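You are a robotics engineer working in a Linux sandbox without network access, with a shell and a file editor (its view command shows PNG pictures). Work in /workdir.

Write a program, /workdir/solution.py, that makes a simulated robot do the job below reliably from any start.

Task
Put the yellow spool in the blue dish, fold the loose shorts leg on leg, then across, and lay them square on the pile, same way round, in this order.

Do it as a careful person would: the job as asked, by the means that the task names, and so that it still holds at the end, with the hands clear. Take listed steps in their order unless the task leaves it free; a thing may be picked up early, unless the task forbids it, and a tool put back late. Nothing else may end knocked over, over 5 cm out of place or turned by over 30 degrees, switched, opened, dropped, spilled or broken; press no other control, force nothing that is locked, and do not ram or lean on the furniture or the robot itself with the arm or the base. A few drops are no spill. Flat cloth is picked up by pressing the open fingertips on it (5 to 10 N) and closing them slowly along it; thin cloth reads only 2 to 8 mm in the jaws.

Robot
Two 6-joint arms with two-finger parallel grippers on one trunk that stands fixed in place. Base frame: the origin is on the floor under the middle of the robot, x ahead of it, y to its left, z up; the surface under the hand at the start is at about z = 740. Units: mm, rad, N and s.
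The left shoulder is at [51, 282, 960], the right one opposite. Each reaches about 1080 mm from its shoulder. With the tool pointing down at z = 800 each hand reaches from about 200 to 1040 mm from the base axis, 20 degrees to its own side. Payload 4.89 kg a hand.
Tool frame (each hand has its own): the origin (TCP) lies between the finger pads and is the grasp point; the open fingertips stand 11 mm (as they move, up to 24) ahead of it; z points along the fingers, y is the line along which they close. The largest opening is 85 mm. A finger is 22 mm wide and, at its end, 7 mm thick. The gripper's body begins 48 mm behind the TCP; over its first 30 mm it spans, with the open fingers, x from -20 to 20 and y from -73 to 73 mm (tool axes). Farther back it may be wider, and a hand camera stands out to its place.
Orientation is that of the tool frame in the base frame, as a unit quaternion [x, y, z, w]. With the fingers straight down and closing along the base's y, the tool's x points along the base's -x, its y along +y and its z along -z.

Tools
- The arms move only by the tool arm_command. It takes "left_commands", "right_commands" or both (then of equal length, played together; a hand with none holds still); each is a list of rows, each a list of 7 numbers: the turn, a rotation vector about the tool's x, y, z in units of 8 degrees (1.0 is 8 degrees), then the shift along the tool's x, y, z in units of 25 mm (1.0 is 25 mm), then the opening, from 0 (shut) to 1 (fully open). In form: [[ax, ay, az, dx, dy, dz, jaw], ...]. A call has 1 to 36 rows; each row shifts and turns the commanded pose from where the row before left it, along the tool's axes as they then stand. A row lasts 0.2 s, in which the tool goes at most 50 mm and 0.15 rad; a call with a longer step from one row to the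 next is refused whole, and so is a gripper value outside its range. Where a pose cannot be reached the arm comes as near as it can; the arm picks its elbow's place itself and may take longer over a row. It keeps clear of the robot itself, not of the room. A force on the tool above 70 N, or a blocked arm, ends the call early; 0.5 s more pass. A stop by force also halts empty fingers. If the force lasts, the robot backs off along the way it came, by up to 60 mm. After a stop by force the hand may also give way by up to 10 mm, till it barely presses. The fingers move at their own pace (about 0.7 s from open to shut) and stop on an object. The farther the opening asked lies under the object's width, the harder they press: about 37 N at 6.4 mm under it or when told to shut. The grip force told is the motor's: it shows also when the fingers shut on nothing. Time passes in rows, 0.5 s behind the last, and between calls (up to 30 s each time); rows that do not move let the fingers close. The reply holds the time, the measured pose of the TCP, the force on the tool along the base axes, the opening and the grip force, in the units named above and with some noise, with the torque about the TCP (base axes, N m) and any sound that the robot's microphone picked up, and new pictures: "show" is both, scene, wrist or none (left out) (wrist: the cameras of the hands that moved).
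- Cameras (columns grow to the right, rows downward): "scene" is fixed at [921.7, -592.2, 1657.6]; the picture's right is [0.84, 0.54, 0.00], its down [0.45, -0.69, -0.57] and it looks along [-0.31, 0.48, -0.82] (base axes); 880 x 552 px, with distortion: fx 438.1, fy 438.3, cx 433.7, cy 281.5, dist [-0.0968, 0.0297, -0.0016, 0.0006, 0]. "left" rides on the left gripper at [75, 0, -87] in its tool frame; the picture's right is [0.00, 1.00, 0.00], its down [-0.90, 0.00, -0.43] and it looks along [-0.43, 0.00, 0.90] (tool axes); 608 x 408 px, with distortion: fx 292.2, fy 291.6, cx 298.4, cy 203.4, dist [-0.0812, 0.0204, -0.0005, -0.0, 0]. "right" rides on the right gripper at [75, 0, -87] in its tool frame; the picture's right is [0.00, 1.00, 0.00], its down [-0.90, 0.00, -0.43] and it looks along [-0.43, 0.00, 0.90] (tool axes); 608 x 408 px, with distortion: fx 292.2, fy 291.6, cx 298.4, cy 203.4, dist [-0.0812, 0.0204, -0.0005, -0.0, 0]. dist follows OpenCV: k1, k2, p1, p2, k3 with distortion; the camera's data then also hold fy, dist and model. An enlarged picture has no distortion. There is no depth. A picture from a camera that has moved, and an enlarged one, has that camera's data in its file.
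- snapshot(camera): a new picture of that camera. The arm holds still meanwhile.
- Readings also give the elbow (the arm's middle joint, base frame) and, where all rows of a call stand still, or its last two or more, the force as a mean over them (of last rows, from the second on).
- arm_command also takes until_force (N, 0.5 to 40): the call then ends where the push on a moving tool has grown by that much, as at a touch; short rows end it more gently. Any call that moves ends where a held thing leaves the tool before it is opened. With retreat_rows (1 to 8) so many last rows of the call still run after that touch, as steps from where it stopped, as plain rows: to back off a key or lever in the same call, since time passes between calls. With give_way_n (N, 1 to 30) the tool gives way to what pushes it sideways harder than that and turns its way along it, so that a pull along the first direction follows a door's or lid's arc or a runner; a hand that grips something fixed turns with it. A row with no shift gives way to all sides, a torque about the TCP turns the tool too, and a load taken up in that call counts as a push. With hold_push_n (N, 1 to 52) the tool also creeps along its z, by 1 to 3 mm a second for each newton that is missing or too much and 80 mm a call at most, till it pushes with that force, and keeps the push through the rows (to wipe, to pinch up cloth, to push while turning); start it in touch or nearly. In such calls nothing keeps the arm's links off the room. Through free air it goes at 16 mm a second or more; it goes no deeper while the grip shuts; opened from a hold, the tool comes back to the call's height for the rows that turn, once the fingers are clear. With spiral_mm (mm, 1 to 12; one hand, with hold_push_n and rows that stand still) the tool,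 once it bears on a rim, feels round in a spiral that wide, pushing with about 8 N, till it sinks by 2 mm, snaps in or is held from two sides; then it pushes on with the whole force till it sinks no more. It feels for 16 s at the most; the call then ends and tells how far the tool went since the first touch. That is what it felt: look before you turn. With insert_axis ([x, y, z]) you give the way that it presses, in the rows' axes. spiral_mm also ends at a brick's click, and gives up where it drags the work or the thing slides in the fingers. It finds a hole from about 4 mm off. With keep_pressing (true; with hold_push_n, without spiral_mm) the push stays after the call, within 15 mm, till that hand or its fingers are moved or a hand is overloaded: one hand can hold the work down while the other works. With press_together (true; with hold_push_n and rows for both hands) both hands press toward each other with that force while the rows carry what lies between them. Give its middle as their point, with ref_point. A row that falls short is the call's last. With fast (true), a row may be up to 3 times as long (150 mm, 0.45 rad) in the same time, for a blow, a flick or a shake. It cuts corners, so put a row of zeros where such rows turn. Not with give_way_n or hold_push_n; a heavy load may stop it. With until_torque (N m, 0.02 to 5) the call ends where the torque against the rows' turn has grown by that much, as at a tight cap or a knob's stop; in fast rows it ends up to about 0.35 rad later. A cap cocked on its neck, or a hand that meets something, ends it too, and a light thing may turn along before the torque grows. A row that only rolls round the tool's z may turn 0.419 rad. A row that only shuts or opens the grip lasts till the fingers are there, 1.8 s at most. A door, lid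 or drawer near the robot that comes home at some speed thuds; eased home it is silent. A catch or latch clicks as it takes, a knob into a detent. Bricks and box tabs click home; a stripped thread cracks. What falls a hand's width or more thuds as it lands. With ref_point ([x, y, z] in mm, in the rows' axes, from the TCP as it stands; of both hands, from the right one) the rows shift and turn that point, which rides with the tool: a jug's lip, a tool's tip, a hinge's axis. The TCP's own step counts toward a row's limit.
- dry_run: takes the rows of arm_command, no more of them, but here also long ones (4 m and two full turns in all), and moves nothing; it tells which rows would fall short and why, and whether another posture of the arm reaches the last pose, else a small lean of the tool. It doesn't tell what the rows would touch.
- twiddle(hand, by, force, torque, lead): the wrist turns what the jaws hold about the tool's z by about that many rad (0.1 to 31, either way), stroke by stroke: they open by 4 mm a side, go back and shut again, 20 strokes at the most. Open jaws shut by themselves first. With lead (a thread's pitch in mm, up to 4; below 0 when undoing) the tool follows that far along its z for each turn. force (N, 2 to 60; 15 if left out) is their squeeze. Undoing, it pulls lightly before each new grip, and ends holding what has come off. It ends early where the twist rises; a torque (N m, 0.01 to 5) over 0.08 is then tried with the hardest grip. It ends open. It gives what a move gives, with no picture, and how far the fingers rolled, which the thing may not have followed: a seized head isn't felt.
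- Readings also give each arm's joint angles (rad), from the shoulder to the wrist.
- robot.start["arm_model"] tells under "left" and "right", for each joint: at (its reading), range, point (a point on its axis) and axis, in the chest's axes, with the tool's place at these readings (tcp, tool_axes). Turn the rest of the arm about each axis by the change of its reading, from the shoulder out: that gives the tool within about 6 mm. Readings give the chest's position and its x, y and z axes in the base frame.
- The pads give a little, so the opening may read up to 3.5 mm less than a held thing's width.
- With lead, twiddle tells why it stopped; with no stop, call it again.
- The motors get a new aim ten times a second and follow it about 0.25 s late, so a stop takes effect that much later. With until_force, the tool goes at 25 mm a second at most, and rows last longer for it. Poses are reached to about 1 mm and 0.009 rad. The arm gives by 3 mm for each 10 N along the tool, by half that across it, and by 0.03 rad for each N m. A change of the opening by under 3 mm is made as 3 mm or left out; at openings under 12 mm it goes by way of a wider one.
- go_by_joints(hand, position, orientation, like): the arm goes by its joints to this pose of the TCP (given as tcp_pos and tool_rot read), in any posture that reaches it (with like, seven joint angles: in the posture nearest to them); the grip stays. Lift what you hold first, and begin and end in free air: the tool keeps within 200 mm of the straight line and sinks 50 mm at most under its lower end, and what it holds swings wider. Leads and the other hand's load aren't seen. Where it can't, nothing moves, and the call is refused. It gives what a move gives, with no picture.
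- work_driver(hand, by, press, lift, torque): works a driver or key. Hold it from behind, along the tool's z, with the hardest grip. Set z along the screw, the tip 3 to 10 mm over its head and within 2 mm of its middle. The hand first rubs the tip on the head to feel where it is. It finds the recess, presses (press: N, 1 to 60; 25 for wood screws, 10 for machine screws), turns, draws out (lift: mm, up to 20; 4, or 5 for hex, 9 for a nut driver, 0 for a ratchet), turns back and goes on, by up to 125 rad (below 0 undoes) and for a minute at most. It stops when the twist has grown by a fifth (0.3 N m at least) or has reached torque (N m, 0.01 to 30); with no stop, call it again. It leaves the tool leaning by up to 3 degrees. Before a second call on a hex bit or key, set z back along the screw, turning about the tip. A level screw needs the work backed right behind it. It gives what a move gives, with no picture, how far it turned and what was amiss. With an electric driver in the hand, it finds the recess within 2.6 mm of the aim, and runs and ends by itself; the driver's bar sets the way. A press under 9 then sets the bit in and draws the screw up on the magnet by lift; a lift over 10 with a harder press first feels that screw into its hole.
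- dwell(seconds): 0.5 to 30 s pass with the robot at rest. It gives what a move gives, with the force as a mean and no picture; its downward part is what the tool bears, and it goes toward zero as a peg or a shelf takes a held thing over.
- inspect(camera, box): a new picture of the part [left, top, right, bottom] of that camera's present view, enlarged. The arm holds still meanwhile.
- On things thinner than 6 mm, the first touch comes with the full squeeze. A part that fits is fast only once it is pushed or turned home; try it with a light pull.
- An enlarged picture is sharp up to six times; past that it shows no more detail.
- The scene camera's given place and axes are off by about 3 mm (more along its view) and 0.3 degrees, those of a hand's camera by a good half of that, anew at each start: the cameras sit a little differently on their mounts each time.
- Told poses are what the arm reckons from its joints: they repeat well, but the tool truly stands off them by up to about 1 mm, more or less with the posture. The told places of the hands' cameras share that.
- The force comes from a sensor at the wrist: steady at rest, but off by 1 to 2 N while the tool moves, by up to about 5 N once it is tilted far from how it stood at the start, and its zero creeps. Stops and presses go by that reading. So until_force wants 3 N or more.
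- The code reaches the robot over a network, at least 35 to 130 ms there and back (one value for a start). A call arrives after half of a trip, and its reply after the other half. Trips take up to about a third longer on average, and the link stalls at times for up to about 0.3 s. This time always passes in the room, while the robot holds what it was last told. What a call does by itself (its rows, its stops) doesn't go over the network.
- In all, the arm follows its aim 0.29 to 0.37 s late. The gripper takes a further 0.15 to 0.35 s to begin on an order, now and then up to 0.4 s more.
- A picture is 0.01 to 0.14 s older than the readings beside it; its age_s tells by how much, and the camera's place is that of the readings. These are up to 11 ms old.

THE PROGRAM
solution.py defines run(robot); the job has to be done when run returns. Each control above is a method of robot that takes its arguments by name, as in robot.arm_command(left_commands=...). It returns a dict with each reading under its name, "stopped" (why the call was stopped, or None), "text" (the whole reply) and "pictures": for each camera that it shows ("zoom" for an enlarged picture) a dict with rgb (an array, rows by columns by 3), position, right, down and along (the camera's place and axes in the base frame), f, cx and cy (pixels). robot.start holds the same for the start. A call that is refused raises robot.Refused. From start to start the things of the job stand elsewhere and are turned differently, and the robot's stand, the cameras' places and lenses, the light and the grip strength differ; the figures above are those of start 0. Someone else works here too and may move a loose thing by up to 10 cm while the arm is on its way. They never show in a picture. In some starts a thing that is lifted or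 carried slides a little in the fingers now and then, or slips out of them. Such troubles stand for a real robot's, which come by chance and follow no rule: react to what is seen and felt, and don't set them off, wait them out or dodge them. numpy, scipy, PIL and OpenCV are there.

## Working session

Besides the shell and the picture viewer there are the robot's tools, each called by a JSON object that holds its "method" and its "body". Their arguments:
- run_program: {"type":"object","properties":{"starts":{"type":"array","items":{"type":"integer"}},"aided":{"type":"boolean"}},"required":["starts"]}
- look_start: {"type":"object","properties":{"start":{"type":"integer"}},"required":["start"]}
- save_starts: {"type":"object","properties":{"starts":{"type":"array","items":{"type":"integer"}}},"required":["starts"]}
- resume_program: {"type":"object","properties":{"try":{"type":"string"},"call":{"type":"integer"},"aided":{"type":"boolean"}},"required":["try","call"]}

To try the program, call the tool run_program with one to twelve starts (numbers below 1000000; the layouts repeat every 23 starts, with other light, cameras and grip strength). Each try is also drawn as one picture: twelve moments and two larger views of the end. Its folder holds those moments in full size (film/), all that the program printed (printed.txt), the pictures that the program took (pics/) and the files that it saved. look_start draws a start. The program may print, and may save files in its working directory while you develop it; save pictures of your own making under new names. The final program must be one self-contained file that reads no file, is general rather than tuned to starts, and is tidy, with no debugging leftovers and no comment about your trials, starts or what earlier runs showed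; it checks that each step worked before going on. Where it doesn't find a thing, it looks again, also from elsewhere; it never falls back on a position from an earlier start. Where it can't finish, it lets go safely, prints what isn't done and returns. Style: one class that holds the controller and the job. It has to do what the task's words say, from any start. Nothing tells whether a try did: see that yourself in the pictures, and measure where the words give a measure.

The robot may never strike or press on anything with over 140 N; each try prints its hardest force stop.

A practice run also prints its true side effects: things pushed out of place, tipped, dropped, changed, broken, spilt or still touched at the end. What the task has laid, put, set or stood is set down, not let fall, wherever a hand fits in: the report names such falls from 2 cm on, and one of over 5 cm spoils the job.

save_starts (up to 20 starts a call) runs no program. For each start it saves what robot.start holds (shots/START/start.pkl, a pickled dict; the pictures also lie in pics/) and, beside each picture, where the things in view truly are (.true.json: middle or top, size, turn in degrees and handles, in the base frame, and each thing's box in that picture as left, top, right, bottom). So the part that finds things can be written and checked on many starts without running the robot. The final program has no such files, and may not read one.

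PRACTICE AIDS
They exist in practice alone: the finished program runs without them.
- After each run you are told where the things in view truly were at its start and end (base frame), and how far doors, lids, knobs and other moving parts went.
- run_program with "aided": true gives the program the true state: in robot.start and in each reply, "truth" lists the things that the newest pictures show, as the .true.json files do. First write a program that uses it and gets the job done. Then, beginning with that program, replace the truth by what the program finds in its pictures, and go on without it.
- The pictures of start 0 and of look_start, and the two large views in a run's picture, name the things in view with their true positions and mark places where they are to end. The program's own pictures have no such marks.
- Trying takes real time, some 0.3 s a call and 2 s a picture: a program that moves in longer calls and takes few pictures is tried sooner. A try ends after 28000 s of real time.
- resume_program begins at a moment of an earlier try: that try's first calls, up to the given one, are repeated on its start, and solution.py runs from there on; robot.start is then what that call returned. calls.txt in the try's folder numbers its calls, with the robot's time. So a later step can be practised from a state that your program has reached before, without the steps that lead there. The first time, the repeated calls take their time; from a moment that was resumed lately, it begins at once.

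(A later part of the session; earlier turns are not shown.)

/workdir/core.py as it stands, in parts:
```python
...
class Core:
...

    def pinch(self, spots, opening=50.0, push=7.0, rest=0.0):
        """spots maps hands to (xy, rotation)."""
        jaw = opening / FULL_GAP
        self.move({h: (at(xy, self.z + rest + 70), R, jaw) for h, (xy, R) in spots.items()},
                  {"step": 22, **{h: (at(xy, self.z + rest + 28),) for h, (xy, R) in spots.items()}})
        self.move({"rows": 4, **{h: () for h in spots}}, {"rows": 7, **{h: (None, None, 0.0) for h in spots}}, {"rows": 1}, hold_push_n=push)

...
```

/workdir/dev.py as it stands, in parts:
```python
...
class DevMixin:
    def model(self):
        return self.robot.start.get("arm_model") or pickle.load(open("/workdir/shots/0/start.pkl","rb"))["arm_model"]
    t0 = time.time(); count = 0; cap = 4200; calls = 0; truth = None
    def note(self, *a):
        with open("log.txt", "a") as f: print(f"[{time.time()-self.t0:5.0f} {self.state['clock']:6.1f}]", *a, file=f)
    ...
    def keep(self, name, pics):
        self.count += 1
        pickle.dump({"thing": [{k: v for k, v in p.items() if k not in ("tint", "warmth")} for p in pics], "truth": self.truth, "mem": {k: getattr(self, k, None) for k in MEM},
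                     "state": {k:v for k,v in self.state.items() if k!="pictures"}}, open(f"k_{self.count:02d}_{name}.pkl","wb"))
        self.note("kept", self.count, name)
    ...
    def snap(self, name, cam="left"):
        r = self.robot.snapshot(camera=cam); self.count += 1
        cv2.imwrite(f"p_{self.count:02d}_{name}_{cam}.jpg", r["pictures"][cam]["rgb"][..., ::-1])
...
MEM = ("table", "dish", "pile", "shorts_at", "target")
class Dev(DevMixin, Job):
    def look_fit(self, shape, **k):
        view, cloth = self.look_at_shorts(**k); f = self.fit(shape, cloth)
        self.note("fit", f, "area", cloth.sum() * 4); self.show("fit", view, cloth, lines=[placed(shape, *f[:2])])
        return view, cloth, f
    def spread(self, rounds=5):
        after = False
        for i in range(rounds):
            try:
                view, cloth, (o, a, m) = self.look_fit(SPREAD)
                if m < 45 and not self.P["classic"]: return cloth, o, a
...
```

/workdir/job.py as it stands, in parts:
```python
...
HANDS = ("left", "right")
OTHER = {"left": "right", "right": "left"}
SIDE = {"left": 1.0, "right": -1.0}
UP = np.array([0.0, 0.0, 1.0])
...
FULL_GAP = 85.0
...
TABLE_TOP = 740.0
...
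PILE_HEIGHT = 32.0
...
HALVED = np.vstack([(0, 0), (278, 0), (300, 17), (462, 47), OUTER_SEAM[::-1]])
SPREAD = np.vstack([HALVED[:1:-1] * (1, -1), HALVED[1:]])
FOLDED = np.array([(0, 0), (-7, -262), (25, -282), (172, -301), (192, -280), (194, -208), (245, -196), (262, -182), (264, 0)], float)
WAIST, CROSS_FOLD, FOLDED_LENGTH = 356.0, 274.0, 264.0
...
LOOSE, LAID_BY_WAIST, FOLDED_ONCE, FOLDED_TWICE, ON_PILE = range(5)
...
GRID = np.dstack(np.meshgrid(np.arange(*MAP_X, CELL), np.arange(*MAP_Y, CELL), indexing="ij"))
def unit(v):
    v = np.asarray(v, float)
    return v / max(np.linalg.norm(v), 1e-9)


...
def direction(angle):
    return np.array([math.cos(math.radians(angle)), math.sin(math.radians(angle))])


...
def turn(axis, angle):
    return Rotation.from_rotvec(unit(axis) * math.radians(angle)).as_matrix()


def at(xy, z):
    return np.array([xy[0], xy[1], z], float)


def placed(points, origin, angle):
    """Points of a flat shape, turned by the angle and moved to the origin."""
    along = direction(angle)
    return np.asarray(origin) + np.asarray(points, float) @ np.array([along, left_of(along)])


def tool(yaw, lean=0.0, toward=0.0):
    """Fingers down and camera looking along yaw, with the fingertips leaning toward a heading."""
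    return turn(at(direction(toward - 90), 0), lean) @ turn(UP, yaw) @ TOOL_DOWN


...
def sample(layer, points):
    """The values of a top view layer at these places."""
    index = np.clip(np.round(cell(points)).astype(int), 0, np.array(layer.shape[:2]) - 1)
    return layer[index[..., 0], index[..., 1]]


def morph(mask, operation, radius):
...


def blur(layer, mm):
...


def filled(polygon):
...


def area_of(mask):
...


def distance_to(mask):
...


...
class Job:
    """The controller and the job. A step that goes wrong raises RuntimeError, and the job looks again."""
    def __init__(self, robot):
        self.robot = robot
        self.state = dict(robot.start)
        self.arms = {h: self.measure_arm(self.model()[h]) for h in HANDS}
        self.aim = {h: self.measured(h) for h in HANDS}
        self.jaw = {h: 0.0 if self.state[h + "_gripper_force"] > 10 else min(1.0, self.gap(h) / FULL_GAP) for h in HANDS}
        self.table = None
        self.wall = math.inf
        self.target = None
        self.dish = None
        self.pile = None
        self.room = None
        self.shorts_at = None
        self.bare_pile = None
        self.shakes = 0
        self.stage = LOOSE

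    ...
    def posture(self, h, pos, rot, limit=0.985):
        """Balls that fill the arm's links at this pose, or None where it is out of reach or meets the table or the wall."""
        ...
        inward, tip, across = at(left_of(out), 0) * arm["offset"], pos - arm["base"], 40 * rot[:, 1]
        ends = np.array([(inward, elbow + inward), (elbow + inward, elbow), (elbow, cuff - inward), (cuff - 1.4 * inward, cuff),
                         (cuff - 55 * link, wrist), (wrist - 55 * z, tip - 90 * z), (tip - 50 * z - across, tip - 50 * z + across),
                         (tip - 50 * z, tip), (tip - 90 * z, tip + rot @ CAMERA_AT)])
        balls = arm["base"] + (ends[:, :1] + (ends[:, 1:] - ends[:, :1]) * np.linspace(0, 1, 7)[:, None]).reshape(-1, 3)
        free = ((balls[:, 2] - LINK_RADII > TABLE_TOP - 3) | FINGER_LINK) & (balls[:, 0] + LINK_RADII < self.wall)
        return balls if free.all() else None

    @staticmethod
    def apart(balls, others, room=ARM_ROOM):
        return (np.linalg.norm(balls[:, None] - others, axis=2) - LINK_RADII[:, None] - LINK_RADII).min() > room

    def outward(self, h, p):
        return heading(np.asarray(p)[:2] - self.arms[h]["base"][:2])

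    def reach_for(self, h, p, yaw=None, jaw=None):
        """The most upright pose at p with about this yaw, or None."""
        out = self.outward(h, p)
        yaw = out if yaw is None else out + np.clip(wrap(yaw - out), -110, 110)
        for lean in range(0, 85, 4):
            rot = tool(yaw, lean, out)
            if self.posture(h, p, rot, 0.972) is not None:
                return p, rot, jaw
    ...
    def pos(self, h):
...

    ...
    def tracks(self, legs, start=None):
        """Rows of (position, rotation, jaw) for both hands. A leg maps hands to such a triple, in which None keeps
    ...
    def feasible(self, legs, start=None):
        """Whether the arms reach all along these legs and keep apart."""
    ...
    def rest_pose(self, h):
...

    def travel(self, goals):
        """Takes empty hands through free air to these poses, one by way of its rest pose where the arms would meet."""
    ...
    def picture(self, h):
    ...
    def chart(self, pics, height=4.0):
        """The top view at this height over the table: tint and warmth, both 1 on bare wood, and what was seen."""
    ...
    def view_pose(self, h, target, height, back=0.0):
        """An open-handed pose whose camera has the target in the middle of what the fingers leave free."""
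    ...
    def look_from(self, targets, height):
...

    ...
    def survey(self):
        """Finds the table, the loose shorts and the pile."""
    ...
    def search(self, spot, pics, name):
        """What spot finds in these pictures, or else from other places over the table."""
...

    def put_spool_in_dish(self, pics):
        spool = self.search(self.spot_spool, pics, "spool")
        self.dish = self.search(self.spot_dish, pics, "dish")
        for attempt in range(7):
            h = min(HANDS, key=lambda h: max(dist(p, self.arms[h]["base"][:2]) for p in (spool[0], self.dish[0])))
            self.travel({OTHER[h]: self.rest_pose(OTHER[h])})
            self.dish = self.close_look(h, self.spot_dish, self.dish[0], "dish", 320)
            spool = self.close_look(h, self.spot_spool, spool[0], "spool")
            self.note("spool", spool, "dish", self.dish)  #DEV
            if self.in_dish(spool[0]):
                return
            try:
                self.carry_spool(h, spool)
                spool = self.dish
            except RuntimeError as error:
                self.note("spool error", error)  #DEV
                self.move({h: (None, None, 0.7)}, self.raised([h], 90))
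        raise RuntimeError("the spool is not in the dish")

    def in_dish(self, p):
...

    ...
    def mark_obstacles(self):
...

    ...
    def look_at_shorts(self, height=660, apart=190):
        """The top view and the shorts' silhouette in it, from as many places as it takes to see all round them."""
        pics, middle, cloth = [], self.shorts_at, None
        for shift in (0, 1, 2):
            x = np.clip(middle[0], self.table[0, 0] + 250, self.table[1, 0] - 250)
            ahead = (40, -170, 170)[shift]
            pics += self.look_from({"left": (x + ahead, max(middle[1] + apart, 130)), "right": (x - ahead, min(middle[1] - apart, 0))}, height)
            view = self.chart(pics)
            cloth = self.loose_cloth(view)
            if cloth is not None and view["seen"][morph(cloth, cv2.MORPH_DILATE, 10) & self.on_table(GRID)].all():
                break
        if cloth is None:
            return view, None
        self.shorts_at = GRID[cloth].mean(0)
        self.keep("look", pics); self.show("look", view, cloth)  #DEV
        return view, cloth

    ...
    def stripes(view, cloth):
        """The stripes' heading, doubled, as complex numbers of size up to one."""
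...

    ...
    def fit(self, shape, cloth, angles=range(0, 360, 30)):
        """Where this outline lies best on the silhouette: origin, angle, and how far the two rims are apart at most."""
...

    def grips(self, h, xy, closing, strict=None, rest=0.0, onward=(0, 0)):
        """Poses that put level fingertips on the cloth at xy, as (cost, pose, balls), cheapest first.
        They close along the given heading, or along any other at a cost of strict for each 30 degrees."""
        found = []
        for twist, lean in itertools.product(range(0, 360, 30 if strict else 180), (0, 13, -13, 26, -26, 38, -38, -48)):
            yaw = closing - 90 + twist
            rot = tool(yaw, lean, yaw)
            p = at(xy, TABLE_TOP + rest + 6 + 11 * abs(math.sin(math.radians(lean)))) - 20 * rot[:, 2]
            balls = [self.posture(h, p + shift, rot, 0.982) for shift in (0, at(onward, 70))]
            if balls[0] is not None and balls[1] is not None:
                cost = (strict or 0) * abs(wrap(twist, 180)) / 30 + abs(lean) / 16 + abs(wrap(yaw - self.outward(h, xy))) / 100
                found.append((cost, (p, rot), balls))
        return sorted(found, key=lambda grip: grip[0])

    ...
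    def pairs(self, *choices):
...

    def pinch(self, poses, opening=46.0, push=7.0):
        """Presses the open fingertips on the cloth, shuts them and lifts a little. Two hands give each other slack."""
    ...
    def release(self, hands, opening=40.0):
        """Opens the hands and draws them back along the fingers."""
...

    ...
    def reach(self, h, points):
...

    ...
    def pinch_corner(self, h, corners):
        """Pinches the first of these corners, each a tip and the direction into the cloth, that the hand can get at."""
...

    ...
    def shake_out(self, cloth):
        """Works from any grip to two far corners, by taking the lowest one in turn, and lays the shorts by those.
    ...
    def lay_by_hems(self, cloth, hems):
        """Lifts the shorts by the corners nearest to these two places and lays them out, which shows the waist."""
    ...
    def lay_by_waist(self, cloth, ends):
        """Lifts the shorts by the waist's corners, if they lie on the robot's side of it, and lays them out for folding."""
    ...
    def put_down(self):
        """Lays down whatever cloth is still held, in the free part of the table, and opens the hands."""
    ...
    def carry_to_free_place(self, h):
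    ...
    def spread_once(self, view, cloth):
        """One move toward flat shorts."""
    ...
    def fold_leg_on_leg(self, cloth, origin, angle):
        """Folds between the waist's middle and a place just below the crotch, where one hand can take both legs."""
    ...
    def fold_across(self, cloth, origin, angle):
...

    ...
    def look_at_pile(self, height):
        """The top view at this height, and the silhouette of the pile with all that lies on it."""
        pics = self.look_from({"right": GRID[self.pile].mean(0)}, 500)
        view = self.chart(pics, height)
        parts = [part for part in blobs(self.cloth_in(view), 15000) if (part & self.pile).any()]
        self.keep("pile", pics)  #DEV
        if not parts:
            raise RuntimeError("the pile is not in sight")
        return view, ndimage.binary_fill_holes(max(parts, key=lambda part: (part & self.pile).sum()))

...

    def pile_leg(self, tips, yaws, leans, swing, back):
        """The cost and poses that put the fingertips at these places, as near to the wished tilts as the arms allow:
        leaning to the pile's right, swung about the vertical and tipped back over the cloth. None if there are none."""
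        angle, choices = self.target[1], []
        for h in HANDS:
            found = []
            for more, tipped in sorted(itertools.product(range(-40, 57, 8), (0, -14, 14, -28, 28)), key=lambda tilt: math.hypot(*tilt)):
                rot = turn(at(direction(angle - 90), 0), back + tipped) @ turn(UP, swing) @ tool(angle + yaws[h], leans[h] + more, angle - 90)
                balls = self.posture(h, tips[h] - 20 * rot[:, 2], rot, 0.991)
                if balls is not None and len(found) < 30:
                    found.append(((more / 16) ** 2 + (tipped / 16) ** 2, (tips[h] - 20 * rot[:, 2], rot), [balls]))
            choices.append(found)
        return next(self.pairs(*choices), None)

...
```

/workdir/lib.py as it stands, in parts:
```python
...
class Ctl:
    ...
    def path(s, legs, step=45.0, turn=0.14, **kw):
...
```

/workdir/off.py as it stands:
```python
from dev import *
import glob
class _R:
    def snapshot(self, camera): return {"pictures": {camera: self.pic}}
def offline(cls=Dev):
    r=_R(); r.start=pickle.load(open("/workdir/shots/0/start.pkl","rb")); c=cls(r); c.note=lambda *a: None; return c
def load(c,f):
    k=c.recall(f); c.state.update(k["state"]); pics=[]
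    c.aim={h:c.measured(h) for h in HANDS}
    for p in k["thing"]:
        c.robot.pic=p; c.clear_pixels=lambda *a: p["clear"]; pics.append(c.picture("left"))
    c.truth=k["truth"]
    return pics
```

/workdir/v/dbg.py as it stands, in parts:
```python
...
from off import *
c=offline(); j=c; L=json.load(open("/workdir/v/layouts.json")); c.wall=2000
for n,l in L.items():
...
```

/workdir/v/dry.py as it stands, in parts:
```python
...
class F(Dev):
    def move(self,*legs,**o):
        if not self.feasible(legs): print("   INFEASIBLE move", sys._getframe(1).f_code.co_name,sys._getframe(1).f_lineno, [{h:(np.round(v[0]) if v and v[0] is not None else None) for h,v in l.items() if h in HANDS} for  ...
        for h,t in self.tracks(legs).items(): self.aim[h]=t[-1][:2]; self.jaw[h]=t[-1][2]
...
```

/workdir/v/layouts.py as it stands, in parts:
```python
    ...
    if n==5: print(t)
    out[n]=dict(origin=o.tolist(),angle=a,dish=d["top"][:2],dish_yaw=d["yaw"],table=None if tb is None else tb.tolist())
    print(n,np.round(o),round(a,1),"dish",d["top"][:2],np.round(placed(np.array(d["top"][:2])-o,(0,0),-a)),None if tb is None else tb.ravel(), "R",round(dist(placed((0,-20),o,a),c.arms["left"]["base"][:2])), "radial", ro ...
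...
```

```bash
cd /workdir && python3 - <<'E'
s=open('job.py').read()
a=s.index("    def pile_leg(")
s=s[:a]+'''    def pile_leg(self, tips, yaws, tilts):
        """The cost and poses that put the fingertips at these places, or None. They keep as near as the arms allow to
        the wished tilts: leaning to the pile's right, swung about the vertical, and tipped back over the cloth."""
        right, choices = self.target[1] - 90, []
        changes = sorted(itertools.product(range(-40, 57, 8), (0, -14, 14, -28, 28)), key=lambda change: math.hypot(*change))
        for h in HANDS:
            (lean, swing, back), found = tilts[h], []
            for more, tipped in changes:
                rot = turn(at(direction(right), 0), back + tipped) @ turn(UP, swing) @ tool(right + yaws[h], lean + more, right)
                balls = self.posture(h, tips[h] - 20 * rot[:, 2], rot, 0.991)
                if balls is not None:
                    found.append(((more ** 2 + tipped ** 2) / 256, (tips[h] - 20 * rot[:, 2], rot), [balls]))
                if len(found) == 25:
                    break
            choices.append(found)
        return next(self.pairs(*choices), None)

    def pile_legs(self, ends, yaws, leans, slant):
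        """The cost and legs that lay the hanging bundle on the pile, far edge first, with the fingertips ending at these
        places. With a slant the far left corner lands first and the right hand last, which spares the left arm's reach."""
        way, cost, legs = direction(self.target[1] + slant), (slant / 22) ** 2, []
        first = placed((FOLDED_LENGTH, 0), *self.target) @ way
        for line, clearance in [(first, 45)] + [(line, 0) for line in np.linspace(first, min(end @ way for end in ends.values()), 7)]:
            tips, tilts = {}, {}
            for h, most in zip(HANDS, (28, 15)):
                hang = max(line - ends[h] @ way, 0.0)
                free = min(1.0, hang / 120)
                tips[h] = at(ends[h] + hang * way, TABLE_TOP + PILE_HEIGHT + 17 * (1 - free) + hang + clearance)
                tilts[h] = leans[h] + min(slant, most) * free, slant * free, 20 * (1 - free)
            found = self.pile_leg(tips, yaws, tilts)
            if found is None:
                return math.inf, []
            cost, legs = cost + found[0] / 8, legs + [{"step": 30, **found[1]}]
        return cost, legs

    def pile_plan(self, spots, angle, ends):
        """The grips at these spots of a bundle that lies at this angle, the legs that carry it and those that lay it; or None."""
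        best, right = (math.inf, None), at(direction(self.target[1] - 90), 0)
        for yaws in ({"left": 0, "right": 180}, {"left": 0, "right": 0}):
            tips = {h: at(ends[h], TABLE_TOP + PILE_HEIGHT + 17) for h in HANDS}
            landing = self.pile_leg(tips, yaws, {"left": (20, 0, 20), "right": (-12, 0, 20)})
            if landing is None:
                continue
            leans = {h: np.clip(math.degrees(math.asin(rot[:, 2] @ right)), -26, 32) for h, (_, rot) in landing[1].items()}
            grips = {h: self.pose_on_cloth(spots[h], angle - 90 + yaws[h], leans[h], angle - 90, 8) for h in HANDS}
            lift = [{"step": 40, **{h: (p + at(ahead * direction(angle), rise), rot) for h, (p, rot) in grips.items()}} for ahead, rise in ((60, 115), (130, 315))]
            for slant in range(0, 58, 3):
                if (slant / 22) ** 2 > best[0]:
                    break
                cost, legs = self.pile_legs(ends, yaws, leans, slant)
                if cost < best[0] and self.feasible(lift + legs, grips):
                    best = cost, (grips, lift + legs[:1] + [{"rows": 3}], legs[1:])
                    self.chosen = round(cost, 1), slant, yaws["right"], {h: round(leans[h]) for h in HANDS}, [[round(math.degrees(math.acos(-leg[h][1][2, 2]))) for leg in legs] for h in HANDS]  #DEV
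            if best[1]:
                break
        return best[1]

    def lay_on_pile(self, cloth, origin, angle):
        """Takes the bundle by both ends of its cross fold, lets it hang and lays it on the pile."""
        self.measure_pile()
        spots = {}
        for h, across in zip(HANDS, (-22, -232)):
            line = placed([(u, across) for u in np.arange(-60, 100, 1.0)], origin, angle)
            spots[h] = line[sample(cloth, line)][0] + 26 * direction(angle)
        ends = {h: placed(placed(spots[h] - origin, (2, 0), -angle), *self.target) for h in HANDS}
        spare = unit(self.arms["left"]["base"][:2] - ends["left"])
        for give in (0, 5, 10, 15):
            plan = self.pile_plan(spots, angle, {h: end + give * spare for h, end in ends.items()})
            if plan:
                grips, carry, down = plan
                self.note("pile plan", give, self.chosen, self.target, ends)  #DEV
                self.pinch(grips, 75)
                self.move(*carry)
                self.snap("carried", "scene")  #DEV
                self.expect_cloth(HANDS)
                self.stage = ON_PILE
                self.move(*down)
                self.release(HANDS, max(map(self.gap, HANDS)) + 25)
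                return True
        return False

    def square_on_pile(self):
        """Whether the shorts cover the pile, stripes along it, and stand out nowhere."""
        self.travel({"left": self.rest_pose("left")})
        view, whole = self.look_at_pile(PILE_HEIGHT + 10)
        grain = (self.stripes(view, whole) / (direction(self.target[1]) @ [1, 1j]) ** 2).real
        covered, overhang = (grain[morph(self.pile, cv2.MORPH_ERODE, 30)] > 0.3).mean(), distance_to(self.pile)[whole].max()
        self.note("on pile", covered, overhang); self.show("end", view, whole, lines=[placed(FOLDED, *self.target)])  #DEV
        return covered > 0.8 and overhang < 30

    def take_off_pile(self):
        """Pinches the shorts where they lie on the pile and lays them on the table again."""
        self.travel({"left": self.rest_pose("left")})
        view, whole = self.look_at_pile(PILE_HEIGHT + 10)
        striped = blur(np.abs(self.stripes(view, whole)), 20) * morph(whole, cv2.MORPH_ERODE, 50)
        spot = GRID[np.unravel_index(striped.argmax(), striped.shape)]
        grips = self.grips("right", spot, self.target[1], 0.3, PILE_HEIGHT * sample(self.pile, spot) + 12)
        if not grips:
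            raise RuntimeError("the shorts on the pile are out of reach")
        self.stage = LOOSE
        self.pinch({"right": grips[0][1]}, 70)
        self.carry_to_free_place("right")

    # ---------------------------------------------------------------- the job

    def lies_like(self, shape, cloth, slack, least=0.0):
        """The origin and angle of this outline if the silhouette keeps within the slack of it and is large enough, else None."""
        origin, angle, misfit = self.fit(shape, cloth)
        self.note("fit", len(shape), origin, angle, "misfit", misfit, "area", area_of(cloth)); self.fitted = placed(shape, origin, angle)  #DEV
        return (origin, angle) if misfit < slack and area_of(cloth) > least else None

    def advance(self):
        """Looks at the shorts and does the next step with them. Returns whether they lie finished on the pile."""
        if self.stage == ON_PILE:
            if self.square_on_pile():
                return True
            if self.no_redo: return True  #DEV
            self.take_off_pile()
            return False
        view, cloth = self.look_at_shorts({FOLDED_ONCE: 520, FOLDED_TWICE: 480}.get(self.stage, 660))
        if cloth is None:
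            self.take_off_pile()
            return False
        if self.stage == FOLDED_TWICE:
            place = self.lies_like(FOLDED, cloth, 28)
            if place and self.lay_on_pile(cloth, *place):
                return False
        if self.stage >= FOLDED_ONCE:
            place = self.lies_like(HALVED, cloth, 35)
            if place and self.fold_across(cloth, *place):
                self.stage = FOLDED_TWICE
                return False
        place = self.lies_like(SPREAD, cloth, 40, 206000)
        if place and self.fold_leg_on_leg(cloth, *place):
            self.stage = FOLDED_ONCE
        else:
            self.spread_once(view, cloth)
        return False

    def persist(self, step, times):
        """Repeats a step, setting down what is held whenever it fails, till it reports success."""
        trouble = "no try came out right"
        for _ in range(times):
            try:
                if step():
                    return
            except RuntimeError as error:
                trouble = error
                self.note("ERROR", error)  #DEV
                self.let_go()
        raise RuntimeError(trouble)

    def let_go(self):
        for _ in range(3):
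            try:
                return self.put_down()
            except RuntimeError as error:
                print("Trouble in letting go:", error)

    def work(self):
        steps = [("putting the spool in the dish", self.see_to_spool, 3),
                 ("folding the shorts and laying them on the pile", self.advance, 40),
                 ("making sure that the spool is still in the dish", self.see_to_spool, 2)]
        for i, (_, step, times) in enumerate(steps):
            try:
                self.persist(step, times)
            except RuntimeError as error:
                print(f"Not done ({error}):", "; ".join(name for name, _, _ in steps[i:]))
                break
        else:
            print("The spool is in the dish, and the shorts lie folded on the pile.")
        self.let_go()


def run(robot):
    Job(robot).work()
'''
def rep(a,b,n=1):
    global s
    assert s.count(a)==n,(a,s.count(a)); s=s.replace(a,b)
rep('''    def grips(self, h, xy''','''    @staticmethod
    def pose_on_cloth(xy, yaw, lean, toward, rest):
        """The pose whose fingertips stand just over cloth that lies at this height above the table."""
        rot = tool(yaw, lean, toward)
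        return at(xy, TABLE_TOP + rest + 6 + 11 * abs(math.sin(math.radians(lean)))) - 20 * rot[:, 2], rot

    def grips(self, h, xy''')
rep('''            rot = tool(yaw, lean, yaw)
            p = at(xy, TABLE_TOP + rest + 6 + 11 * abs(math.sin(math.radians(lean)))) - 20 * rot[:, 2]
            balls = [self.posture(h, p + shift, rot, 0.982) for shift in (0, at(onward, 70))]
''','''            p, rot = self.pose_on_cloth(xy, yaw, lean, yaw, rest)
            balls = [self.posture(h, p + rise * UP, rot, 0.982) for rise in (0, 70)]
''')
rep("rest=0.0, onward=(0, 0))","rest=0.0)")
rep("        self.bare_pile = None\n","")
rep('''    def put_spool_in_dish(self, pics):
        spool = self.search(self.spot_spool, pics, "spool")
        self.dish = self.search(self.spot_dish, pics, "dish")
        for attempt in range(7):
''','''    def see_to_spool(self):
        """Puts the spool in the dish unless it is seen there."""
        pics = self.survey() if self.room is None else self.look_from({"right": self.dish[0]}, 320)
        spool = self.search(self.spot_spool, pics, "spool")
        self.dish = self.search(self.spot_dish, pics, "dish")
        for _ in range(7):
''')
rep('''            if self.in_dish(spool[0]):
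                return
''','''            if self.in_dish(spool[0]):
                self.mark_obstacles()
                return True
''')
rep("        self.keep(\"look\", pics); self.show(\"look\", view, cloth)  #DEV\n","        self.keep(\"look\", pics); self.show(\"look\", view, cloth)  #DEV\n")
open('job.py','w').write(s)

d=open('dev.py').read()
d=d[:d.index("class Dev(")]+'''class Dev(DevMixin, Job):
    no_redo = True
'''
open('dev.py','w').write(d)
E
grep -n "self.P\b\|self.P\[" job.py; cat > v/t.py <<'E'
import sys; sys.path.insert(0,"/workdir")
from off import *
class F(Dev):
    def move(self,*legs,**o):
        if not self.feasible(legs): print("   INFEASIBLE move", sys._getframe(1).f_code.co_name, sys._getframe(2).f_code.co_name, [{h:(np.round(v[0]) if v and v[0] is not None else None) for h,v in l.items() if h in HANDS} for l in legs])
        for h,t in self.tracks(legs).items(): self.aim[h]=t[-1][:2]; self.jaw[h]=t[-1][2]
    def expect_cloth(self,h): pass
    show=keep=peek=snap=lambda *a,**k: None
    def gap(self,h): return 10
    def stretch(self,m): return m-50
    def take_tail(self,h,way): self.pinch_corner(h,[(self.pos(OTHER[h])[:2]-450*way,way)])
    def lay(self,end,angle,*a): self.last=(end,angle); return super().lay(end,angle,*a)
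    def up(self): self.travel({x:self.view_pose(x,(650,SIDE[x]*200+100),660) for x in HANDS})
    def measure_pile(self): self.travel({"right":self.view_pose("right",GRID[self.pile].mean(0),500)})
L=json.load(open("/workdir/v/layouts.json")); mode=sys.argv[1]
for n in (sys.argv[2:] or L):
    l=L[n]; c=offline(F); t=time.time(); A=l["angle"]; c.target=(placed((-1,14),l["origin"],A),A); c.pile=filled(placed(FOLDED,*c.target)); c.dish=(np.array(l["dish"]),l["dish_yaw"])
    far=l["table"][1][0] if l["table"] else round((l["dish"][0]+258)/50)*50+4
    c.table=np.array([[far-758,-950],[far,l["table"][1][1] if l["table"] else 648.]]); c.wall=far-15; c.mark_obstacles(); c.shorts_at=np.array([far-400,250.])
    print(n,c.table.tolist()); c.note=lambda *a: print("    ",*a) if a[0] not in ("trail","lay","bridge") and (mode!="pile" or a[0]=="pile plan") else None
    m=filled(c.shorts_at+np.array([110*direction(a) for a in range(0,360,30)]))
    try:
      if mode=="all":
        c.shake_out(m); c.up(); c.shorts_at=np.array([far-400,250.]); c.shake_out(m); e,a=c.last; c.up()
        m=filled(placed([(0,-310),(400,-178),(400,178),(0,310)],e,a))
        print("     hems", c.lay_by_hems(m,placed([(0,-310),(460,300)],e,a))); e,a=c.last; c.up(); m=filled(placed([(0,-310),(400,-178),(400,178),(0,310)],e,a))
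        assert c.lay_by_waist(m,placed([(400,-178),(400,178)],e,a)); e,a=c.last; o=e+15*direction(a); a+=180; c.up()
        assert c.fold_leg_on_leg(filled(placed(SPREAD,o,a)),o,a); c.up(); a=195; o=c.shorts_at-placed((230,120),(0,0),a)
      else: a=195; o=np.array([far-758+480,200.])
      c.up(); assert c.fold_across(filled(placed(HALVED,o,a)),o,a); c.up(); o=c.shorts_at+(-130,145)
      assert c.lay_on_pile(filled(placed(FOLDED,o,0)),o,0); c.travel({"left":c.rest_pose("left")}); c.measure_pile()
    except (RuntimeError,AssertionError,TypeError) as e: print("   ERR",repr(e),e.__traceback__.tb_lineno)
    print("  t",round(time.time()-t,1))
E
python3 v/t.py pile 2>&1 | cut -c1-230
```

```text
0 [[348.0, -950.0], [1106.0, 648.0]]
     pile plan 0 (0.6, 15, 180, {'left': 20, 'right': -12}, [[51, 43, 35, 35, 32, 29, 28, 28], [3, 3, 3, 3, 3, 4, 13, 23]]) (array([ 439.9, -473.6]), 6.0) {'left': array([ 470.1, -492.6]), 'right': array([ 486.1, -702.1])}
   INFEASIBLE move release lay_on_pile [{'left': None, 'right': None}, {'left': array([ 449., -474.,  842.]), 'right': array([ 467., -717.,  844.])}, {'left': array([ 449., -474.,  887.]), 'right': array([ 467., -717.,  889.])}]
   INFEASIBLE move travel <module> [{'left': array([ 430.,  520., 1140.])}, {'left': array([ 430.,  520., 1140.])}]
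  t 0.6
1 [[196.0, -950.0], [954.0, 698.0]]
     pile plan 0 (0.7, 3, 0, {'left': 12, 'right': -12}, [[23, 23, 15, 15, 15, 24, 29, 14], [9, 9, 9, 9, 9, 11, 17, 23]]) (array([ 283.3, -409.8]), 8.0) {'left': array([ 314.1, -427.7]), 'right': array([ 337.3, -636.5])}
   INFEASIBLE move release lay_on_pile [{'left': None, 'right': None}, {'left': array([ 320., -414.,  847.]), 'right': array([ 319., -652.,  844.])}, {'left': array([ 320., -414.,  892.]), 'right': array([ 319., -652.,  889.])}]
   INFEASIBLE move travel <module> [{'left': array([ 430.,  520., 1140.])}, {'left': array([ 430.,  520., 1140.])}]
  t 2.4
2 [[248.0, -950.0], [1006.0, 600.0]]
     pile plan 15 (7.7, 54, 180, {'left': 32, 'right': -12}, [[60, 60, 58, 57, 55, 55, 55, 55], [3, 3, 3, 3, 3, 3, 10, 23]]) (array([ 579.5, -510.4]), -23.0) {'left': array([ 596.7, -541.6]), 'right': array([ 509.1, -732.6])}
  t 0.5
3 [[190.0, -950.0], [948.0, 694.0]]
     pile plan 0 (1.2, 15, 0, {'left': 32, 'right': -12}, [[47, 47, 47, 47, 44, 37, 56, 58], [3, 3, 3, 3, 3, 4, 13, 23]]) (array([ 279.5, -397.7]), 12.0) {'left': array([ 311.5, -413.4]), 'right': array([ 349.2, -620.1])}
   INFEASIBLE move release lay_on_pile [{'left': None, 'right': None}, {'left': array([ 290., -367.,  821.]), 'right': array([ 332., -636.,  844.])}, {'left': array([ 290., -367.,  866.]), 'right': array([ 332., -636.,  889.])}]
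  t 2.4
4 [[350.0, -950.0], [1108.0, 742.0]]
     pile plan 0 (0.5, 15, 180, {'left': 20, 'right': -12}, [[43, 35, 35, 35, 32, 29, 28, 28], [3, 3, 3, 3, 3, 4, 13, 23]]) (array([ 537.5, -422.2]), 16.0) {'left': array([ 570.5, -435.7]), 'right': array([ 622.6, -639.2])}
  t 0.7
5 [[296.0, -950.0], [1054.0, 648.0]]
     pile plan 0 (0.1, 6, 180, {'left': 28, 'right': -4}, [[42, 42, 34, 34, 34, 33, 33, 34], [2, 2, 2, 2, 2, 5, 13, 20]]) (array([ 404.6, -430.2]), 7.0) {'left': array([ 435.1, -448.6]), 'right': array([ 454.7, -657.8])}
  t 0.4
6 [[296.0, -950.0], [1054.0, 598.0]]
     pile plan 0 (1.1, 18, 180, {'left': 20, 'right': -12}, [[59, 52, 46, 38, 34, 29, 28, 28], [3, 3, 3, 3, 3, 3, 12, 23]]) (array([ 420.5, -485. ]), -6.0) {'left': array([ 446.1, -509.8]), 'right': array([ 418.1, -718.1])}
  t 0.5
7 [[394.0, -950.0], [1152.0, 404.0]]
     pile plan 15 (1.9, 27, 180, {'left': 32, 'right': -12}, [[67, 67, 59, 58, 48, 52, 51, 51], [3, 3, 3, 3, 3, 3, 11, 23]]) (array([ 455.7, -569.7]), -1.0) {'left': array([ 483.3, -592.2]), 'right': array([ 473.6, -802.1])}
  t 1.4
8 [[296.0, -950.0], [1054.0, 652.0]]
     pile plan 0 (0.5, 12, 180, {'left': 20, 'right': -12}, [[48, 37, 32, 32, 30, 28, 28, 28], [0, 0, 0, 0, 0, 4, 14, 23]]) (array([ 506.3, -387.1]), 5.0) {'left': array([ 537.1, -406.5]), 'right': array([ 547.5, -616.4])}
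  t 0.6
9 [[396.0, -950.0], [1154.0, 648.0]]
     pile plan 0 (0.4, 12, 180, {'left': 20, 'right': -12}, [[40, 40, 32, 32, 30, 28, 28, 28], [0, 0, 0, 0, 0, 4, 14, 23]]) (array([ 487.7, -335.7]), -1.0) {'left': array([ 515.3, -358.2]), 'right': array([ 505.6, -568.1])}
  t 0.6
10 [[246.0, -950.0], [1004.0, 446.0]]
   ERR AssertionError() 31
  t 0.2
11 [[246.0, -950.0], [1004.0, 648.0]]
     pile plan 0 (3.3, 39, 180, {'left': 28, 'right': -12}, [[65, 65, 56, 51, 40, 34, 34, 34], [3, 3, 3, 3, 3, 3, 10, 23]]) (array([ 539.9, -455.7]), -21.0) {'left': array([ 558.1, -486.3]), 'right': array([ 477.3, -680.2])}
  t 0.4
12 [[194.0, -950.0], [952.0, 648.0]]
     pile plan 0 (0.1, 0, 0, {'left': 28, 'right': -12}, [[28, 28, 28, 28, 28, 29, 38, 34], [12, 12, 12, 12, 12, 14, 18, 36]]) (array([ 277.7, -370.7]), -1.0) {'left': array([ 305.3, -393.2]), 'right': array([ 295.6, -603.1])}
   INFEASIBLE move release lay_on_pile [{'left': None, 'right': None}, {'left': array([ 288., -365.,  839.]), 'right': array([ 263., -615.,  838.])}, {'left': array([ 288., -365.,  884.]), 'right': array([ 263., -615.,  883.])}]
  t 1.7
13 [[346.0, -950.0], [1104.0, 648.0]]
     pile plan 0 (0.1, 3, 180, {'left': 20, 'right': -12}, [[31, 31, 23, 23, 23, 24, 26, 28], [9, 9, 9, 9, 9, 11, 17, 23]]) (array([ 424.6, -342.2]), 7.0) {'left': array([ 455.1, -360.6]), 'right': array([ 474.7, -569.8])}
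  t 0.4
14 [[346.0, -950.0], [1104.0, 648.0]]
     pile plan 0 (1.7, 27, 180, {'left': 20, 'right': -12}, [[63, 54, 47, 46, 37, 29, 28, 28], [3, 3, 3, 3, 3, 3, 11, 23]]) (array([ 513.3, -455.1]), -8.0) {'left': array([ 538. , -480.8]), 'right': array([ 502.8, -687.9])}
  t 0.4
15 [[196.0, -950.0], [954.0, 648.0]]
     pile plan 0 (0.9, 12, 180, {'left': 20, 'right': -4}, [[52, 45, 40, 32, 30, 28, 21, 21], [8, 8, 8, 8, 8, 7, 12, 20]]) (array([ 346.2, -459.4]), -10.0) {'left': array([ 370. , -485.9]), 'right': array([ 327.6, -691.7])}
   INFEASIBLE move release lay_on_pile [{'left': None, 'right': None}, {'left': array([ 368., -465.,  845.]), 'right': array([ 307., -692.,  845.])}, {'left': array([ 368., -465.,  890.]), 'right': array([ 307., -692.,  890.])}]
   INFEASIBLE move travel <module> [{'left': array([ 430.,  520., 1140.])}, {'left': array([ 430.,  520., 1140.])}]
  t 0.6
16 [[346.0, -950.0], [1104.0, 648.0]]
     pile plan 0 (0.1, 6, 180, {'left': 20, 'right': -12}, [[34, 26, 26, 26, 26, 25, 27, 28], [6, 6, 6, 6, 6, 9, 16, 23]]) (array([ 452.4, -224. ]), -7.0) {'left': array([ 477.5, -249.3]), 'right': array([ 445.9, -457. ])}
  t 0.4
17 [[444.0, -950.0], [1202.0, 646.0]]
     pile plan 0 (5.4, 48, 180, {'left': 28, 'right': -12}, [[64, 64, 56, 47, 44, 43, 43, 43], [23, 16, 3, 3, 3, 3, 10, 23]]) (array([ 696.5, -386.6]), -14.0) {'left': array([ 718.3, -414.7]), 'right': array([ 661.7, -617. ])}
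  t 0.5
18 [[196.0, -950.0], [954.0, 648.0]]
   ERR AssertionError() 31
  t 2.4
19 [[296.0, -950.0], [1054.0, 648.0]]
     pile plan 0 (1.0, 18, 180, {'left': 20, 'right': -12}, [[52, 54, 46, 38, 34, 29, 28, 28], [3, 3, 3, 3, 3, 3, 12, 23]]) (array([ 465.7, -442.1]), -5.0) {'left': array([ 491.6, -466.4]), 'right': array([ 467.4, -675.1])}
  t 0.5
20 [[346.0, -950.0], [1104.0, 648.0]]
     pile plan 0 (0.5, 12, 180, {'left': 20, 'right': -12}, [[45, 37, 32, 32, 30, 28, 28, 28], [0, 0, 0, 0, 0, 4, 14, 23]]) (array([ 513.4, -226.3]), -19.0) {'left': array([ 532.7, -256.2]), 'right': array([ 458.6, -452.8])}
  t 0.6
21 [[196.0, -950.0], [954.0, 650.0]]
     pile plan 0 (0.2, 0, 180, {'left': 28, 'right': -12}, [[28, 28, 28, 28, 28, 29, 31, 29], [12, 12, 12, 12, 12, 14, 18, 13]]) (array([ 308.3, -367.1]), 5.0) {'left': array([ 338.2, -386.6]), 'right': array([ 350.5, -596.3])}
   INFEASIBLE move release lay_on_pile [{'left': None, 'right': None}, {'left': array([ 330., -359.,  842.]), 'right': array([ 345., -609.,  847.])}, {'left': array([ 330., -359.,  887.]), 'right': array([ 345., -609.,  892.])}]
  t 0.5
22 [[348.0, -950.0], [1106.0, 600.0]]
   ERR AssertionError() 31
  t 0.2
```

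```bash
cd /workdir && cat > v/dbg.py <<'E'
import sys,os; sys.path.insert(0,"/workdir")
from off import *
c=offline(); L=json.load(open("/workdir/v/layouts.json")); c.wall=2000
print({k:v for k,v in c.arms["left"].items() if np.ndim(v)==0})
for n in ("18","3","1","10","22","7","2"):
  l=L[n]; A=l["angle"]; O=placed((-1,14),l["origin"],A); right=A-90
  for vl,vr in ((-22,-232),(-14,-238)):
    tips={h:at(placed((28,v),O,A),789) for h,v in (("left",vl),("right",vr))}; ch={}
    for h in HANDS:
        ch[h]=[]
        for y,al,be in itertools.product((0,180),range(-56,81,8),range(-22,49,14)):
            rot=turn(at(direction(right),0),be)@tool(right+y,al,right); b=c.posture(h,tips[h]-20*rot[:,2],rot,0.996)
            if b is not None: ch[h].append(((y,al,be),b))
    res=[]
    for (a,b1),(b,b2) in itertools.product(ch["left"],[x for x in ch["right"] if abs(x[0][1])<=40 and -8<=x[0][2]<=34]):
        D=np.linalg.norm(b1[:,None]-b2,axis=2)-LINK_RADII[:,None]-LINK_RADII; i=np.unravel_index(D.argmin(),D.shape); res.append((round(D.min()),a,b,(int(i[0])//7,int(i[1])//7)))
    res.sort(reverse=True); print(n,vl,round(c.reach("left",tips["left"][:2])),len(ch["left"]),[x[0] for x in ch["left"]][:4] if len(ch["left"])<9 else "",res[:3],[r for r in res if r[0]>36 and r[1][1]<=48][:2])
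E
python3 v/dbg.py; grep -h -o "robot itself[^|]*\|out of reach[^|]*" runs/*/log.txt | sort | uniq -c | sort -rn | head
```

```text
{'offset': -134.03204, 'upper': np.float64(425.04012654450406), 'fore': np.float64(391.96972942284197), 'wrist': np.float64(100.06728671573646), 'hand': 242.03123}
18 -22 917 52  [(66, (0, 32, -22), (180, 8, -8), (4, 0)), (66, (0, 32, -22), (0, 8, -8), (4, 0)), (64, (0, 32, -22), (180, 0, -8), (5, 0))] [(66, (0, 32, -22), (180, 8, -8), (4, 0)), (66, (0, 32, -22), (0, 8, -8), (4, 0))]
18 -14 909 54  [(68, (0, 32, -22), (180, 16, -8), (5, 0)), (68, (0, 32, -22), (0, 16, -8), (5, 0)), (66, (0, 24, -22), (180, 8, -8), (4, 0))] [(68, (0, 32, -22), (180, 16, -8), (5, 0)), (68, (0, 32, -22), (0, 16, -8), (5, 0))]
3 -22 871 64  [(86, (0, 56, -22), (180, 16, -8), (5, 0)), (86, (0, 56, -22), (0, 16, -8), (5, 0)), (86, (0, 40, -22), (180, 16, -8), (5, 0))] [(86, (0, 40, -22), (180, 16, -8), (5, 0)), (86, (0, 40, -22), (0, 16, -8), (5, 0))]
3 -14 863 66  [(84, (0, 56, -22), (180, 24, -8), (6, 4)), (84, (0, 56, -22), (0, 24, -8), (6, 4)), (83, (0, 56, -22), (180, 16, -8), (6, 0))] [(83, (0, 32, -22), (180, 16, -8), (6, 0)), (83, (0, 32, -22), (0, 16, -8), (6, 0))]
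1 -22 885 73  [(89, (0, 40, -22), (180, 16, -8), (6, 0)), (88, (0, 56, -22), (180, 16, -8), (6, 0)), (88, (0, 56, -22), (0, 16, -8), (6, 0))] [(89, (0, 40, -22), (180, 16, -8), (6, 0)), (88, (0, 48, -22), (180, 16, -8), (6, 0))]
1 -14 877 75  [(86, (0, 32, -22), (180, 16, -8), (6, 0)), (86, (0, 32, -22), (0, 16, -8), (6, 0)), (85, (0, 56, -22), (180, 24, -8), (6, 4))] [(86, (0, 32, -22), (180, 16, -8), (6, 0)), (86, (0, 32, -22), (0, 16, -8), (6, 0))]
10 -22 1104 0 [] [] []
10 -14 1096 0 [] [] []
22 -22 1105 0 [] [] []
22 -14 1098 0 [] [] []
7 -22 1097 0 [] [] []
7 -14 1090 2 [(0, 48, 34), (180, 48, 34)] [(90, (0, 48, 34), (180, 16, -8), (5, 0)), (90, (0, 48, 34), (0, 16, -8), (5, 0)), (87, (180, 48, 34), (180, 8, -8), (5, 0))] [(90, (0, 48, 34), (180, 16, -8), (5, 0)), (90, (0, 48, 34), (0, 16, -8), (5, 0))]
2 -22 1101 0 [] [] []
2 -14 1096 0 [] [] []
      1 out of reach, approached as far as the arm can: row 9 (row 9: joint 6 at its end (1 is at the shoulder); short by 7.0 mm and 0.052 rad)']
      1 out of reach, approached as far as the arm can: row 6 (row 6: the arm would meet the other arm; short by 12.0 mm and 0.0 rad)']
      1 out of reach, approached as far as the arm can: row 2 (row 2: joint 6 at its end (1 is at the shoulder); short by 18.0 mm and 0.017 rad)']
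      1 out of reach, approached as far as the arm can: row 13 (row 13: joint 6 at its end (1 is at the shoulder); short by 30.0 mm and 0.105 rad)']
      1 out of reach, approached as far as the arm can: row 1 (row 1: joint 6 at its end (1 is at the shoulder); short by 12.0 mm and 0.017 rad)']
```

```bash
cd /workdir && python3 - <<'E'
s=open('job.py').read()
def rep(a,b,n=1):
    global s
    assert s.count(a)==n,(a,s.count(a)); s=s.replace(a,b)
rep("(0, -14, 14, -28, 28))","(0, -14, 14, -28, 28, -42))")
a=s.index("    def lay_on_pile("); b=s.index("    def square_on_pile(")
s=s[:a]+'''    def lay_on_pile(self, cloth, origin, angle):
        """Takes the bundle by both ends of its cross fold, lets it hang and lays it on the pile.
        Where the left hand can't quite reach its place, the right one draws the fold the rest of the way."""
        self.measure_pile()
        spots = {}
        for h, across in zip(HANDS, (-20, -232)):
            line = placed([(u, across) for u in np.arange(-60, 100, 1.0)], origin, angle)
            spots[h] = line[sample(cloth, line)][0] + 26 * direction(angle)
        ends = {h: placed(placed(spots[h] - origin, (2, 0), -angle), *self.target) for h in HANDS}
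        leftward = direction(self.target[1] + 90)
        for short in range(0, 36, 5):
            plan = self.pile_plan(spots, angle, {h: end + short * leftward for h, end in ends.items()})
            if plan:
                break
        else:
            return False
        grips, carry, down = plan
        self.note("pile plan", short, self.chosen, self.target, ends)  #DEV
        self.pinch(grips, 75)
        self.move(*carry)
        self.snap("carried", "scene")  #DEV
        self.expect_cloth(HANDS)
        self.stage = ON_PILE
        self.move(*down)
        p, rot = self.aim["left"]
        self.move({"left": (None, None, (self.gap("left") + 25) / FULL_GAP)}, {"step": 20, "left": (p - 40 * rot[:, 2] + at(10 * leftward, 0),)},
                  {"left": (p - 40 * rot[:, 2] + at(150 * leftward, 70),)})
        self.move({"step": 8, "left": (self.pos("left") + at(150 * leftward, 0),), "right": (self.pos("right") - at(short * leftward, 0),)} if False else
                  {"step": 8, "right": (self.pos("right") - at(short * leftward, 0),)})
        self.travel({"left": self.rest_pose("left")})
        self.release(["right"], self.gap("right") + 25)
        return True

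'''+s[b:]
rep('''        self.move({"step": 8, "left": (self.pos("left") + at(150 * leftward, 0),), "right": (self.pos("right") - at(short * leftward, 0),)} if False else
                  {"step": 8, "right": (self.pos("right") - at(short * leftward, 0),)})
''','''        self.move({"step": 8, "right": (self.pos("right") - at(short * leftward, 0),)})
''')
rep('''        self.travel({"left": self.rest_pose("left")})
        view, whole = self.look_at_pile(PILE_HEIGHT + 10)
''','''        view, whole = self.look_at_pile(PILE_HEIGHT + 10)
''',2)
rep('''        pics = self.look_from({"right": GRID[self.pile].mean(0)}, 500)
        view = self.chart(pics, height)
''','''        self.travel({"left": self.rest_pose("left"), "right": self.view_pose("right", GRID[self.pile].mean(0), 500)})
        pics = [self.picture("right")]
        view = self.chart(pics, height)
''')
open('job.py','w').write(s)
E
sed -i 's/def measure_pile(self): self.travel({"right"/def measure_pile(self): self.travel({"left":self.rest_pose("left"),"right"/; s/; c.travel({"left":c.rest_pose("left")}); c.measure_pile()/; c.measure_pile()/' v/t.py; python3 v/t.py pile 2>&1 | cut -c1-150 | grep -v "  t "
```

```text
0 [[348.0, -950.0], [1106.0, 648.0]]
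     pile plan 0 (0.6, 15, 180, {'left': 20, 'right': -12}, [[51, 43, 35, 35, 32, 29, 28, 28], [3, 3, 3, 3, 3, 4, 13, 23]]) (array([ 439.9, -473.6]), 
   INFEASIBLE move release lay_on_pile [{'right': None}, {'right': array([ 467., -717.,  844.])}, {'right': array([ 467., -717.,  889.])}]
1 [[196.0, -950.0], [954.0, 698.0]]
     pile plan 0 (0.3, 0, 0, {'left': 32, 'right': -12}, [[32, 32, 32, 32, 32, 33, 32, 48], [12, 12, 12, 12, 12, 14, 18, 23]]) (array([ 283.3, -409.8]
2 [[248.0, -950.0], [1006.0, 600.0]]
     pile plan 25 (8.0, 54, 180, {'left': 32, 'right': -12}, [[60, 60, 63, 62, 55, 55, 55, 55], [3, 3, 3, 3, 3, 4, 11, 23]]) (array([ 579.5, -510.4]),
3 [[190.0, -950.0], [948.0, 694.0]]
     pile plan 0 (0.6, 6, 0, {'left': 32, 'right': -12}, [[38, 38, 38, 38, 38, 37, 49, 58], [6, 6, 6, 6, 6, 9, 16, 23]]) (array([ 279.5, -397.7]), 12.
4 [[350.0, -950.0], [1108.0, 742.0]]
     pile plan 0 (0.5, 12, 180, {'left': 20, 'right': -12}, [[48, 40, 32, 32, 30, 28, 28, 28], [8, 0, 0, 0, 0, 4, 14, 23]]) (array([ 537.5, -422.2]), 
5 [[296.0, -950.0], [1054.0, 648.0]]
     pile plan 0 (0.1, 6, 180, {'left': 28, 'right': -4}, [[42, 42, 34, 34, 34, 33, 33, 34], [2, 2, 2, 2, 2, 5, 13, 20]]) (array([ 404.6, -430.2]), 7.
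6 [[296.0, -950.0], [1054.0, 598.0]]
     pile plan 0 (1.0, 18, 180, {'left': 20, 'right': -12}, [[59, 52, 46, 38, 34, 29, 28, 28], [3, 3, 3, 3, 3, 3, 12, 23]]) (array([ 420.5, -485. ]), 
7 [[394.0, -950.0], [1152.0, 404.0]]
     pile plan 15 (1.9, 27, 180, {'left': 32, 'right': -12}, [[67, 59, 59, 57, 48, 52, 51, 51], [3, 3, 3, 3, 3, 3, 11, 23]]) (array([ 455.7, -569.7]),
8 [[296.0, -950.0], [1054.0, 652.0]]
     pile plan 0 (0.5, 12, 180, {'left': 20, 'right': -12}, [[48, 37, 32, 32, 30, 28, 28, 28], [0, 0, 0, 0, 0, 4, 14, 23]]) (array([ 506.3, -387.1]), 
9 [[396.0, -950.0], [1154.0, 648.0]]
     pile plan 0 (0.4, 12, 180, {'left': 20, 'right': -12}, [[40, 40, 32, 32, 30, 28, 28, 28], [0, 0, 0, 0, 0, 4, 14, 23]]) (array([ 487.7, -335.7]), 
10 [[246.0, -950.0], [1004.0, 446.0]]
     pile plan 20 (2.1, 15, 0, {'left': 32, 'right': -12}, [[55, 55, 47, 47, 52, 52, 56, 56], [3, 3, 3, 3, 3, 10, 13, 23]]) (array([ 323. , -626.5]), 
   INFEASIBLE move lay_on_pile <module> [{'left': None}, {'left': array([ 346., -562.,  822.])}, {'left': array([ 324., -424.,  892.])}]
   INFEASIBLE move lay_on_pile <module> [{'right': array([ 375., -857.,  807.])}]
   INFEASIBLE move travel lay_on_pile [{'left': array([ 430.,  520., 1140.])}, {'left': array([ 430.,  520., 1140.])}]
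11 [[246.0, -950.0], [1004.0, 648.0]]
     pile plan 0 (3.3, 39, 180, {'left': 28, 'right': -12}, [[65, 65, 56, 51, 40, 34, 34, 34], [3, 3, 3, 3, 3, 3, 10, 23]]) (array([ 539.9, -455.7]), 
12 [[194.0, -950.0], [952.0, 648.0]]
     pile plan 0 (0.1, 0, 0, {'left': 32, 'right': -12}, [[32, 32, 32, 32, 32, 33, 42, 44], [12, 12, 12, 12, 12, 14, 18, 23]]) (array([ 277.7, -370.7]
13 [[346.0, -950.0], [1104.0, 648.0]]
     pile plan 0 (0.1, 6, 180, {'left': 20, 'right': -12}, [[26, 26, 26, 26, 26, 25, 27, 28], [6, 6, 6, 6, 6, 9, 16, 23]]) (array([ 424.6, -342.2]), 7
14 [[346.0, -950.0], [1104.0, 648.0]]
     pile plan 0 (1.6, 27, 180, {'left': 20, 'right': -12}, [[54, 55, 47, 46, 37, 29, 28, 28], [3, 3, 3, 3, 3, 3, 11, 23]]) (array([ 513.3, -455.1]), 
15 [[196.0, -950.0], [954.0, 648.0]]
     pile plan 0 (0.8, 15, 180, {'left': 20, 'right': -4}, [[51, 43, 35, 35, 32, 29, 21, 21], [11, 11, 11, 11, 11, 10, 12, 20]]) (array([ 346.2, -459.
   INFEASIBLE move release lay_on_pile [{'right': None}, {'right': array([ 307., -692.,  845.])}, {'right': array([ 307., -692.,  890.])}]
16 [[346.0, -950.0], [1104.0, 648.0]]
     pile plan 0 (0.1, 3, 180, {'left': 20, 'right': -12}, [[31, 31, 23, 23, 23, 24, 26, 28], [9, 9, 9, 9, 9, 11, 17, 23]]) (array([ 452.4, -224. ]), 
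17 [[444.0, -950.0], [1202.0, 646.0]]
     pile plan 0 (5.4, 48, 180, {'left': 28, 'right': -12}, [[64, 64, 56, 47, 44, 43, 43, 43], [23, 16, 3, 3, 3, 3, 10, 23]]) (array([ 696.5, -386.6])
18 [[196.0, -950.0], [954.0, 648.0]]
   ERR AssertionError() 31
19 [[296.0, -950.0], [1054.0, 648.0]]
     pile plan 0 (1.0, 18, 180, {'left': 20, 'right': -12}, [[52, 54, 46, 38, 34, 29, 28, 28], [3, 3, 3, 3, 3, 3, 12, 23]]) (array([ 465.7, -442.1]), 
20 [[346.0, -950.0], [1104.0, 648.0]]
     pile plan 0 (0.5, 12, 180, {'left': 20, 'right': -12}, [[45, 37, 32, 32, 30, 28, 28, 28], [0, 0, 0, 0, 0, 4, 14, 23]]) (array([ 513.4, -226.3]), 
21 [[196.0, -950.0], [954.0, 650.0]]
     pile plan 0 (0.2, 0, 180, {'left': 28, 'right': -12}, [[28, 28, 28, 28, 28, 29, 31, 29], [12, 12, 12, 12, 12, 14, 18, 13]]) (array([ 308.3, -367.
22 [[348.0, -950.0], [1106.0, 600.0]]
     pile plan 20 (3.5, 36, 180, {'left': 32, 'right': -12}, [[60, 60, 60, 54, 59, 56, 56, 56], [11, 3, 3, 3, 3, 3, 11, 23]]) (array([ 583.4, -514.5])
```

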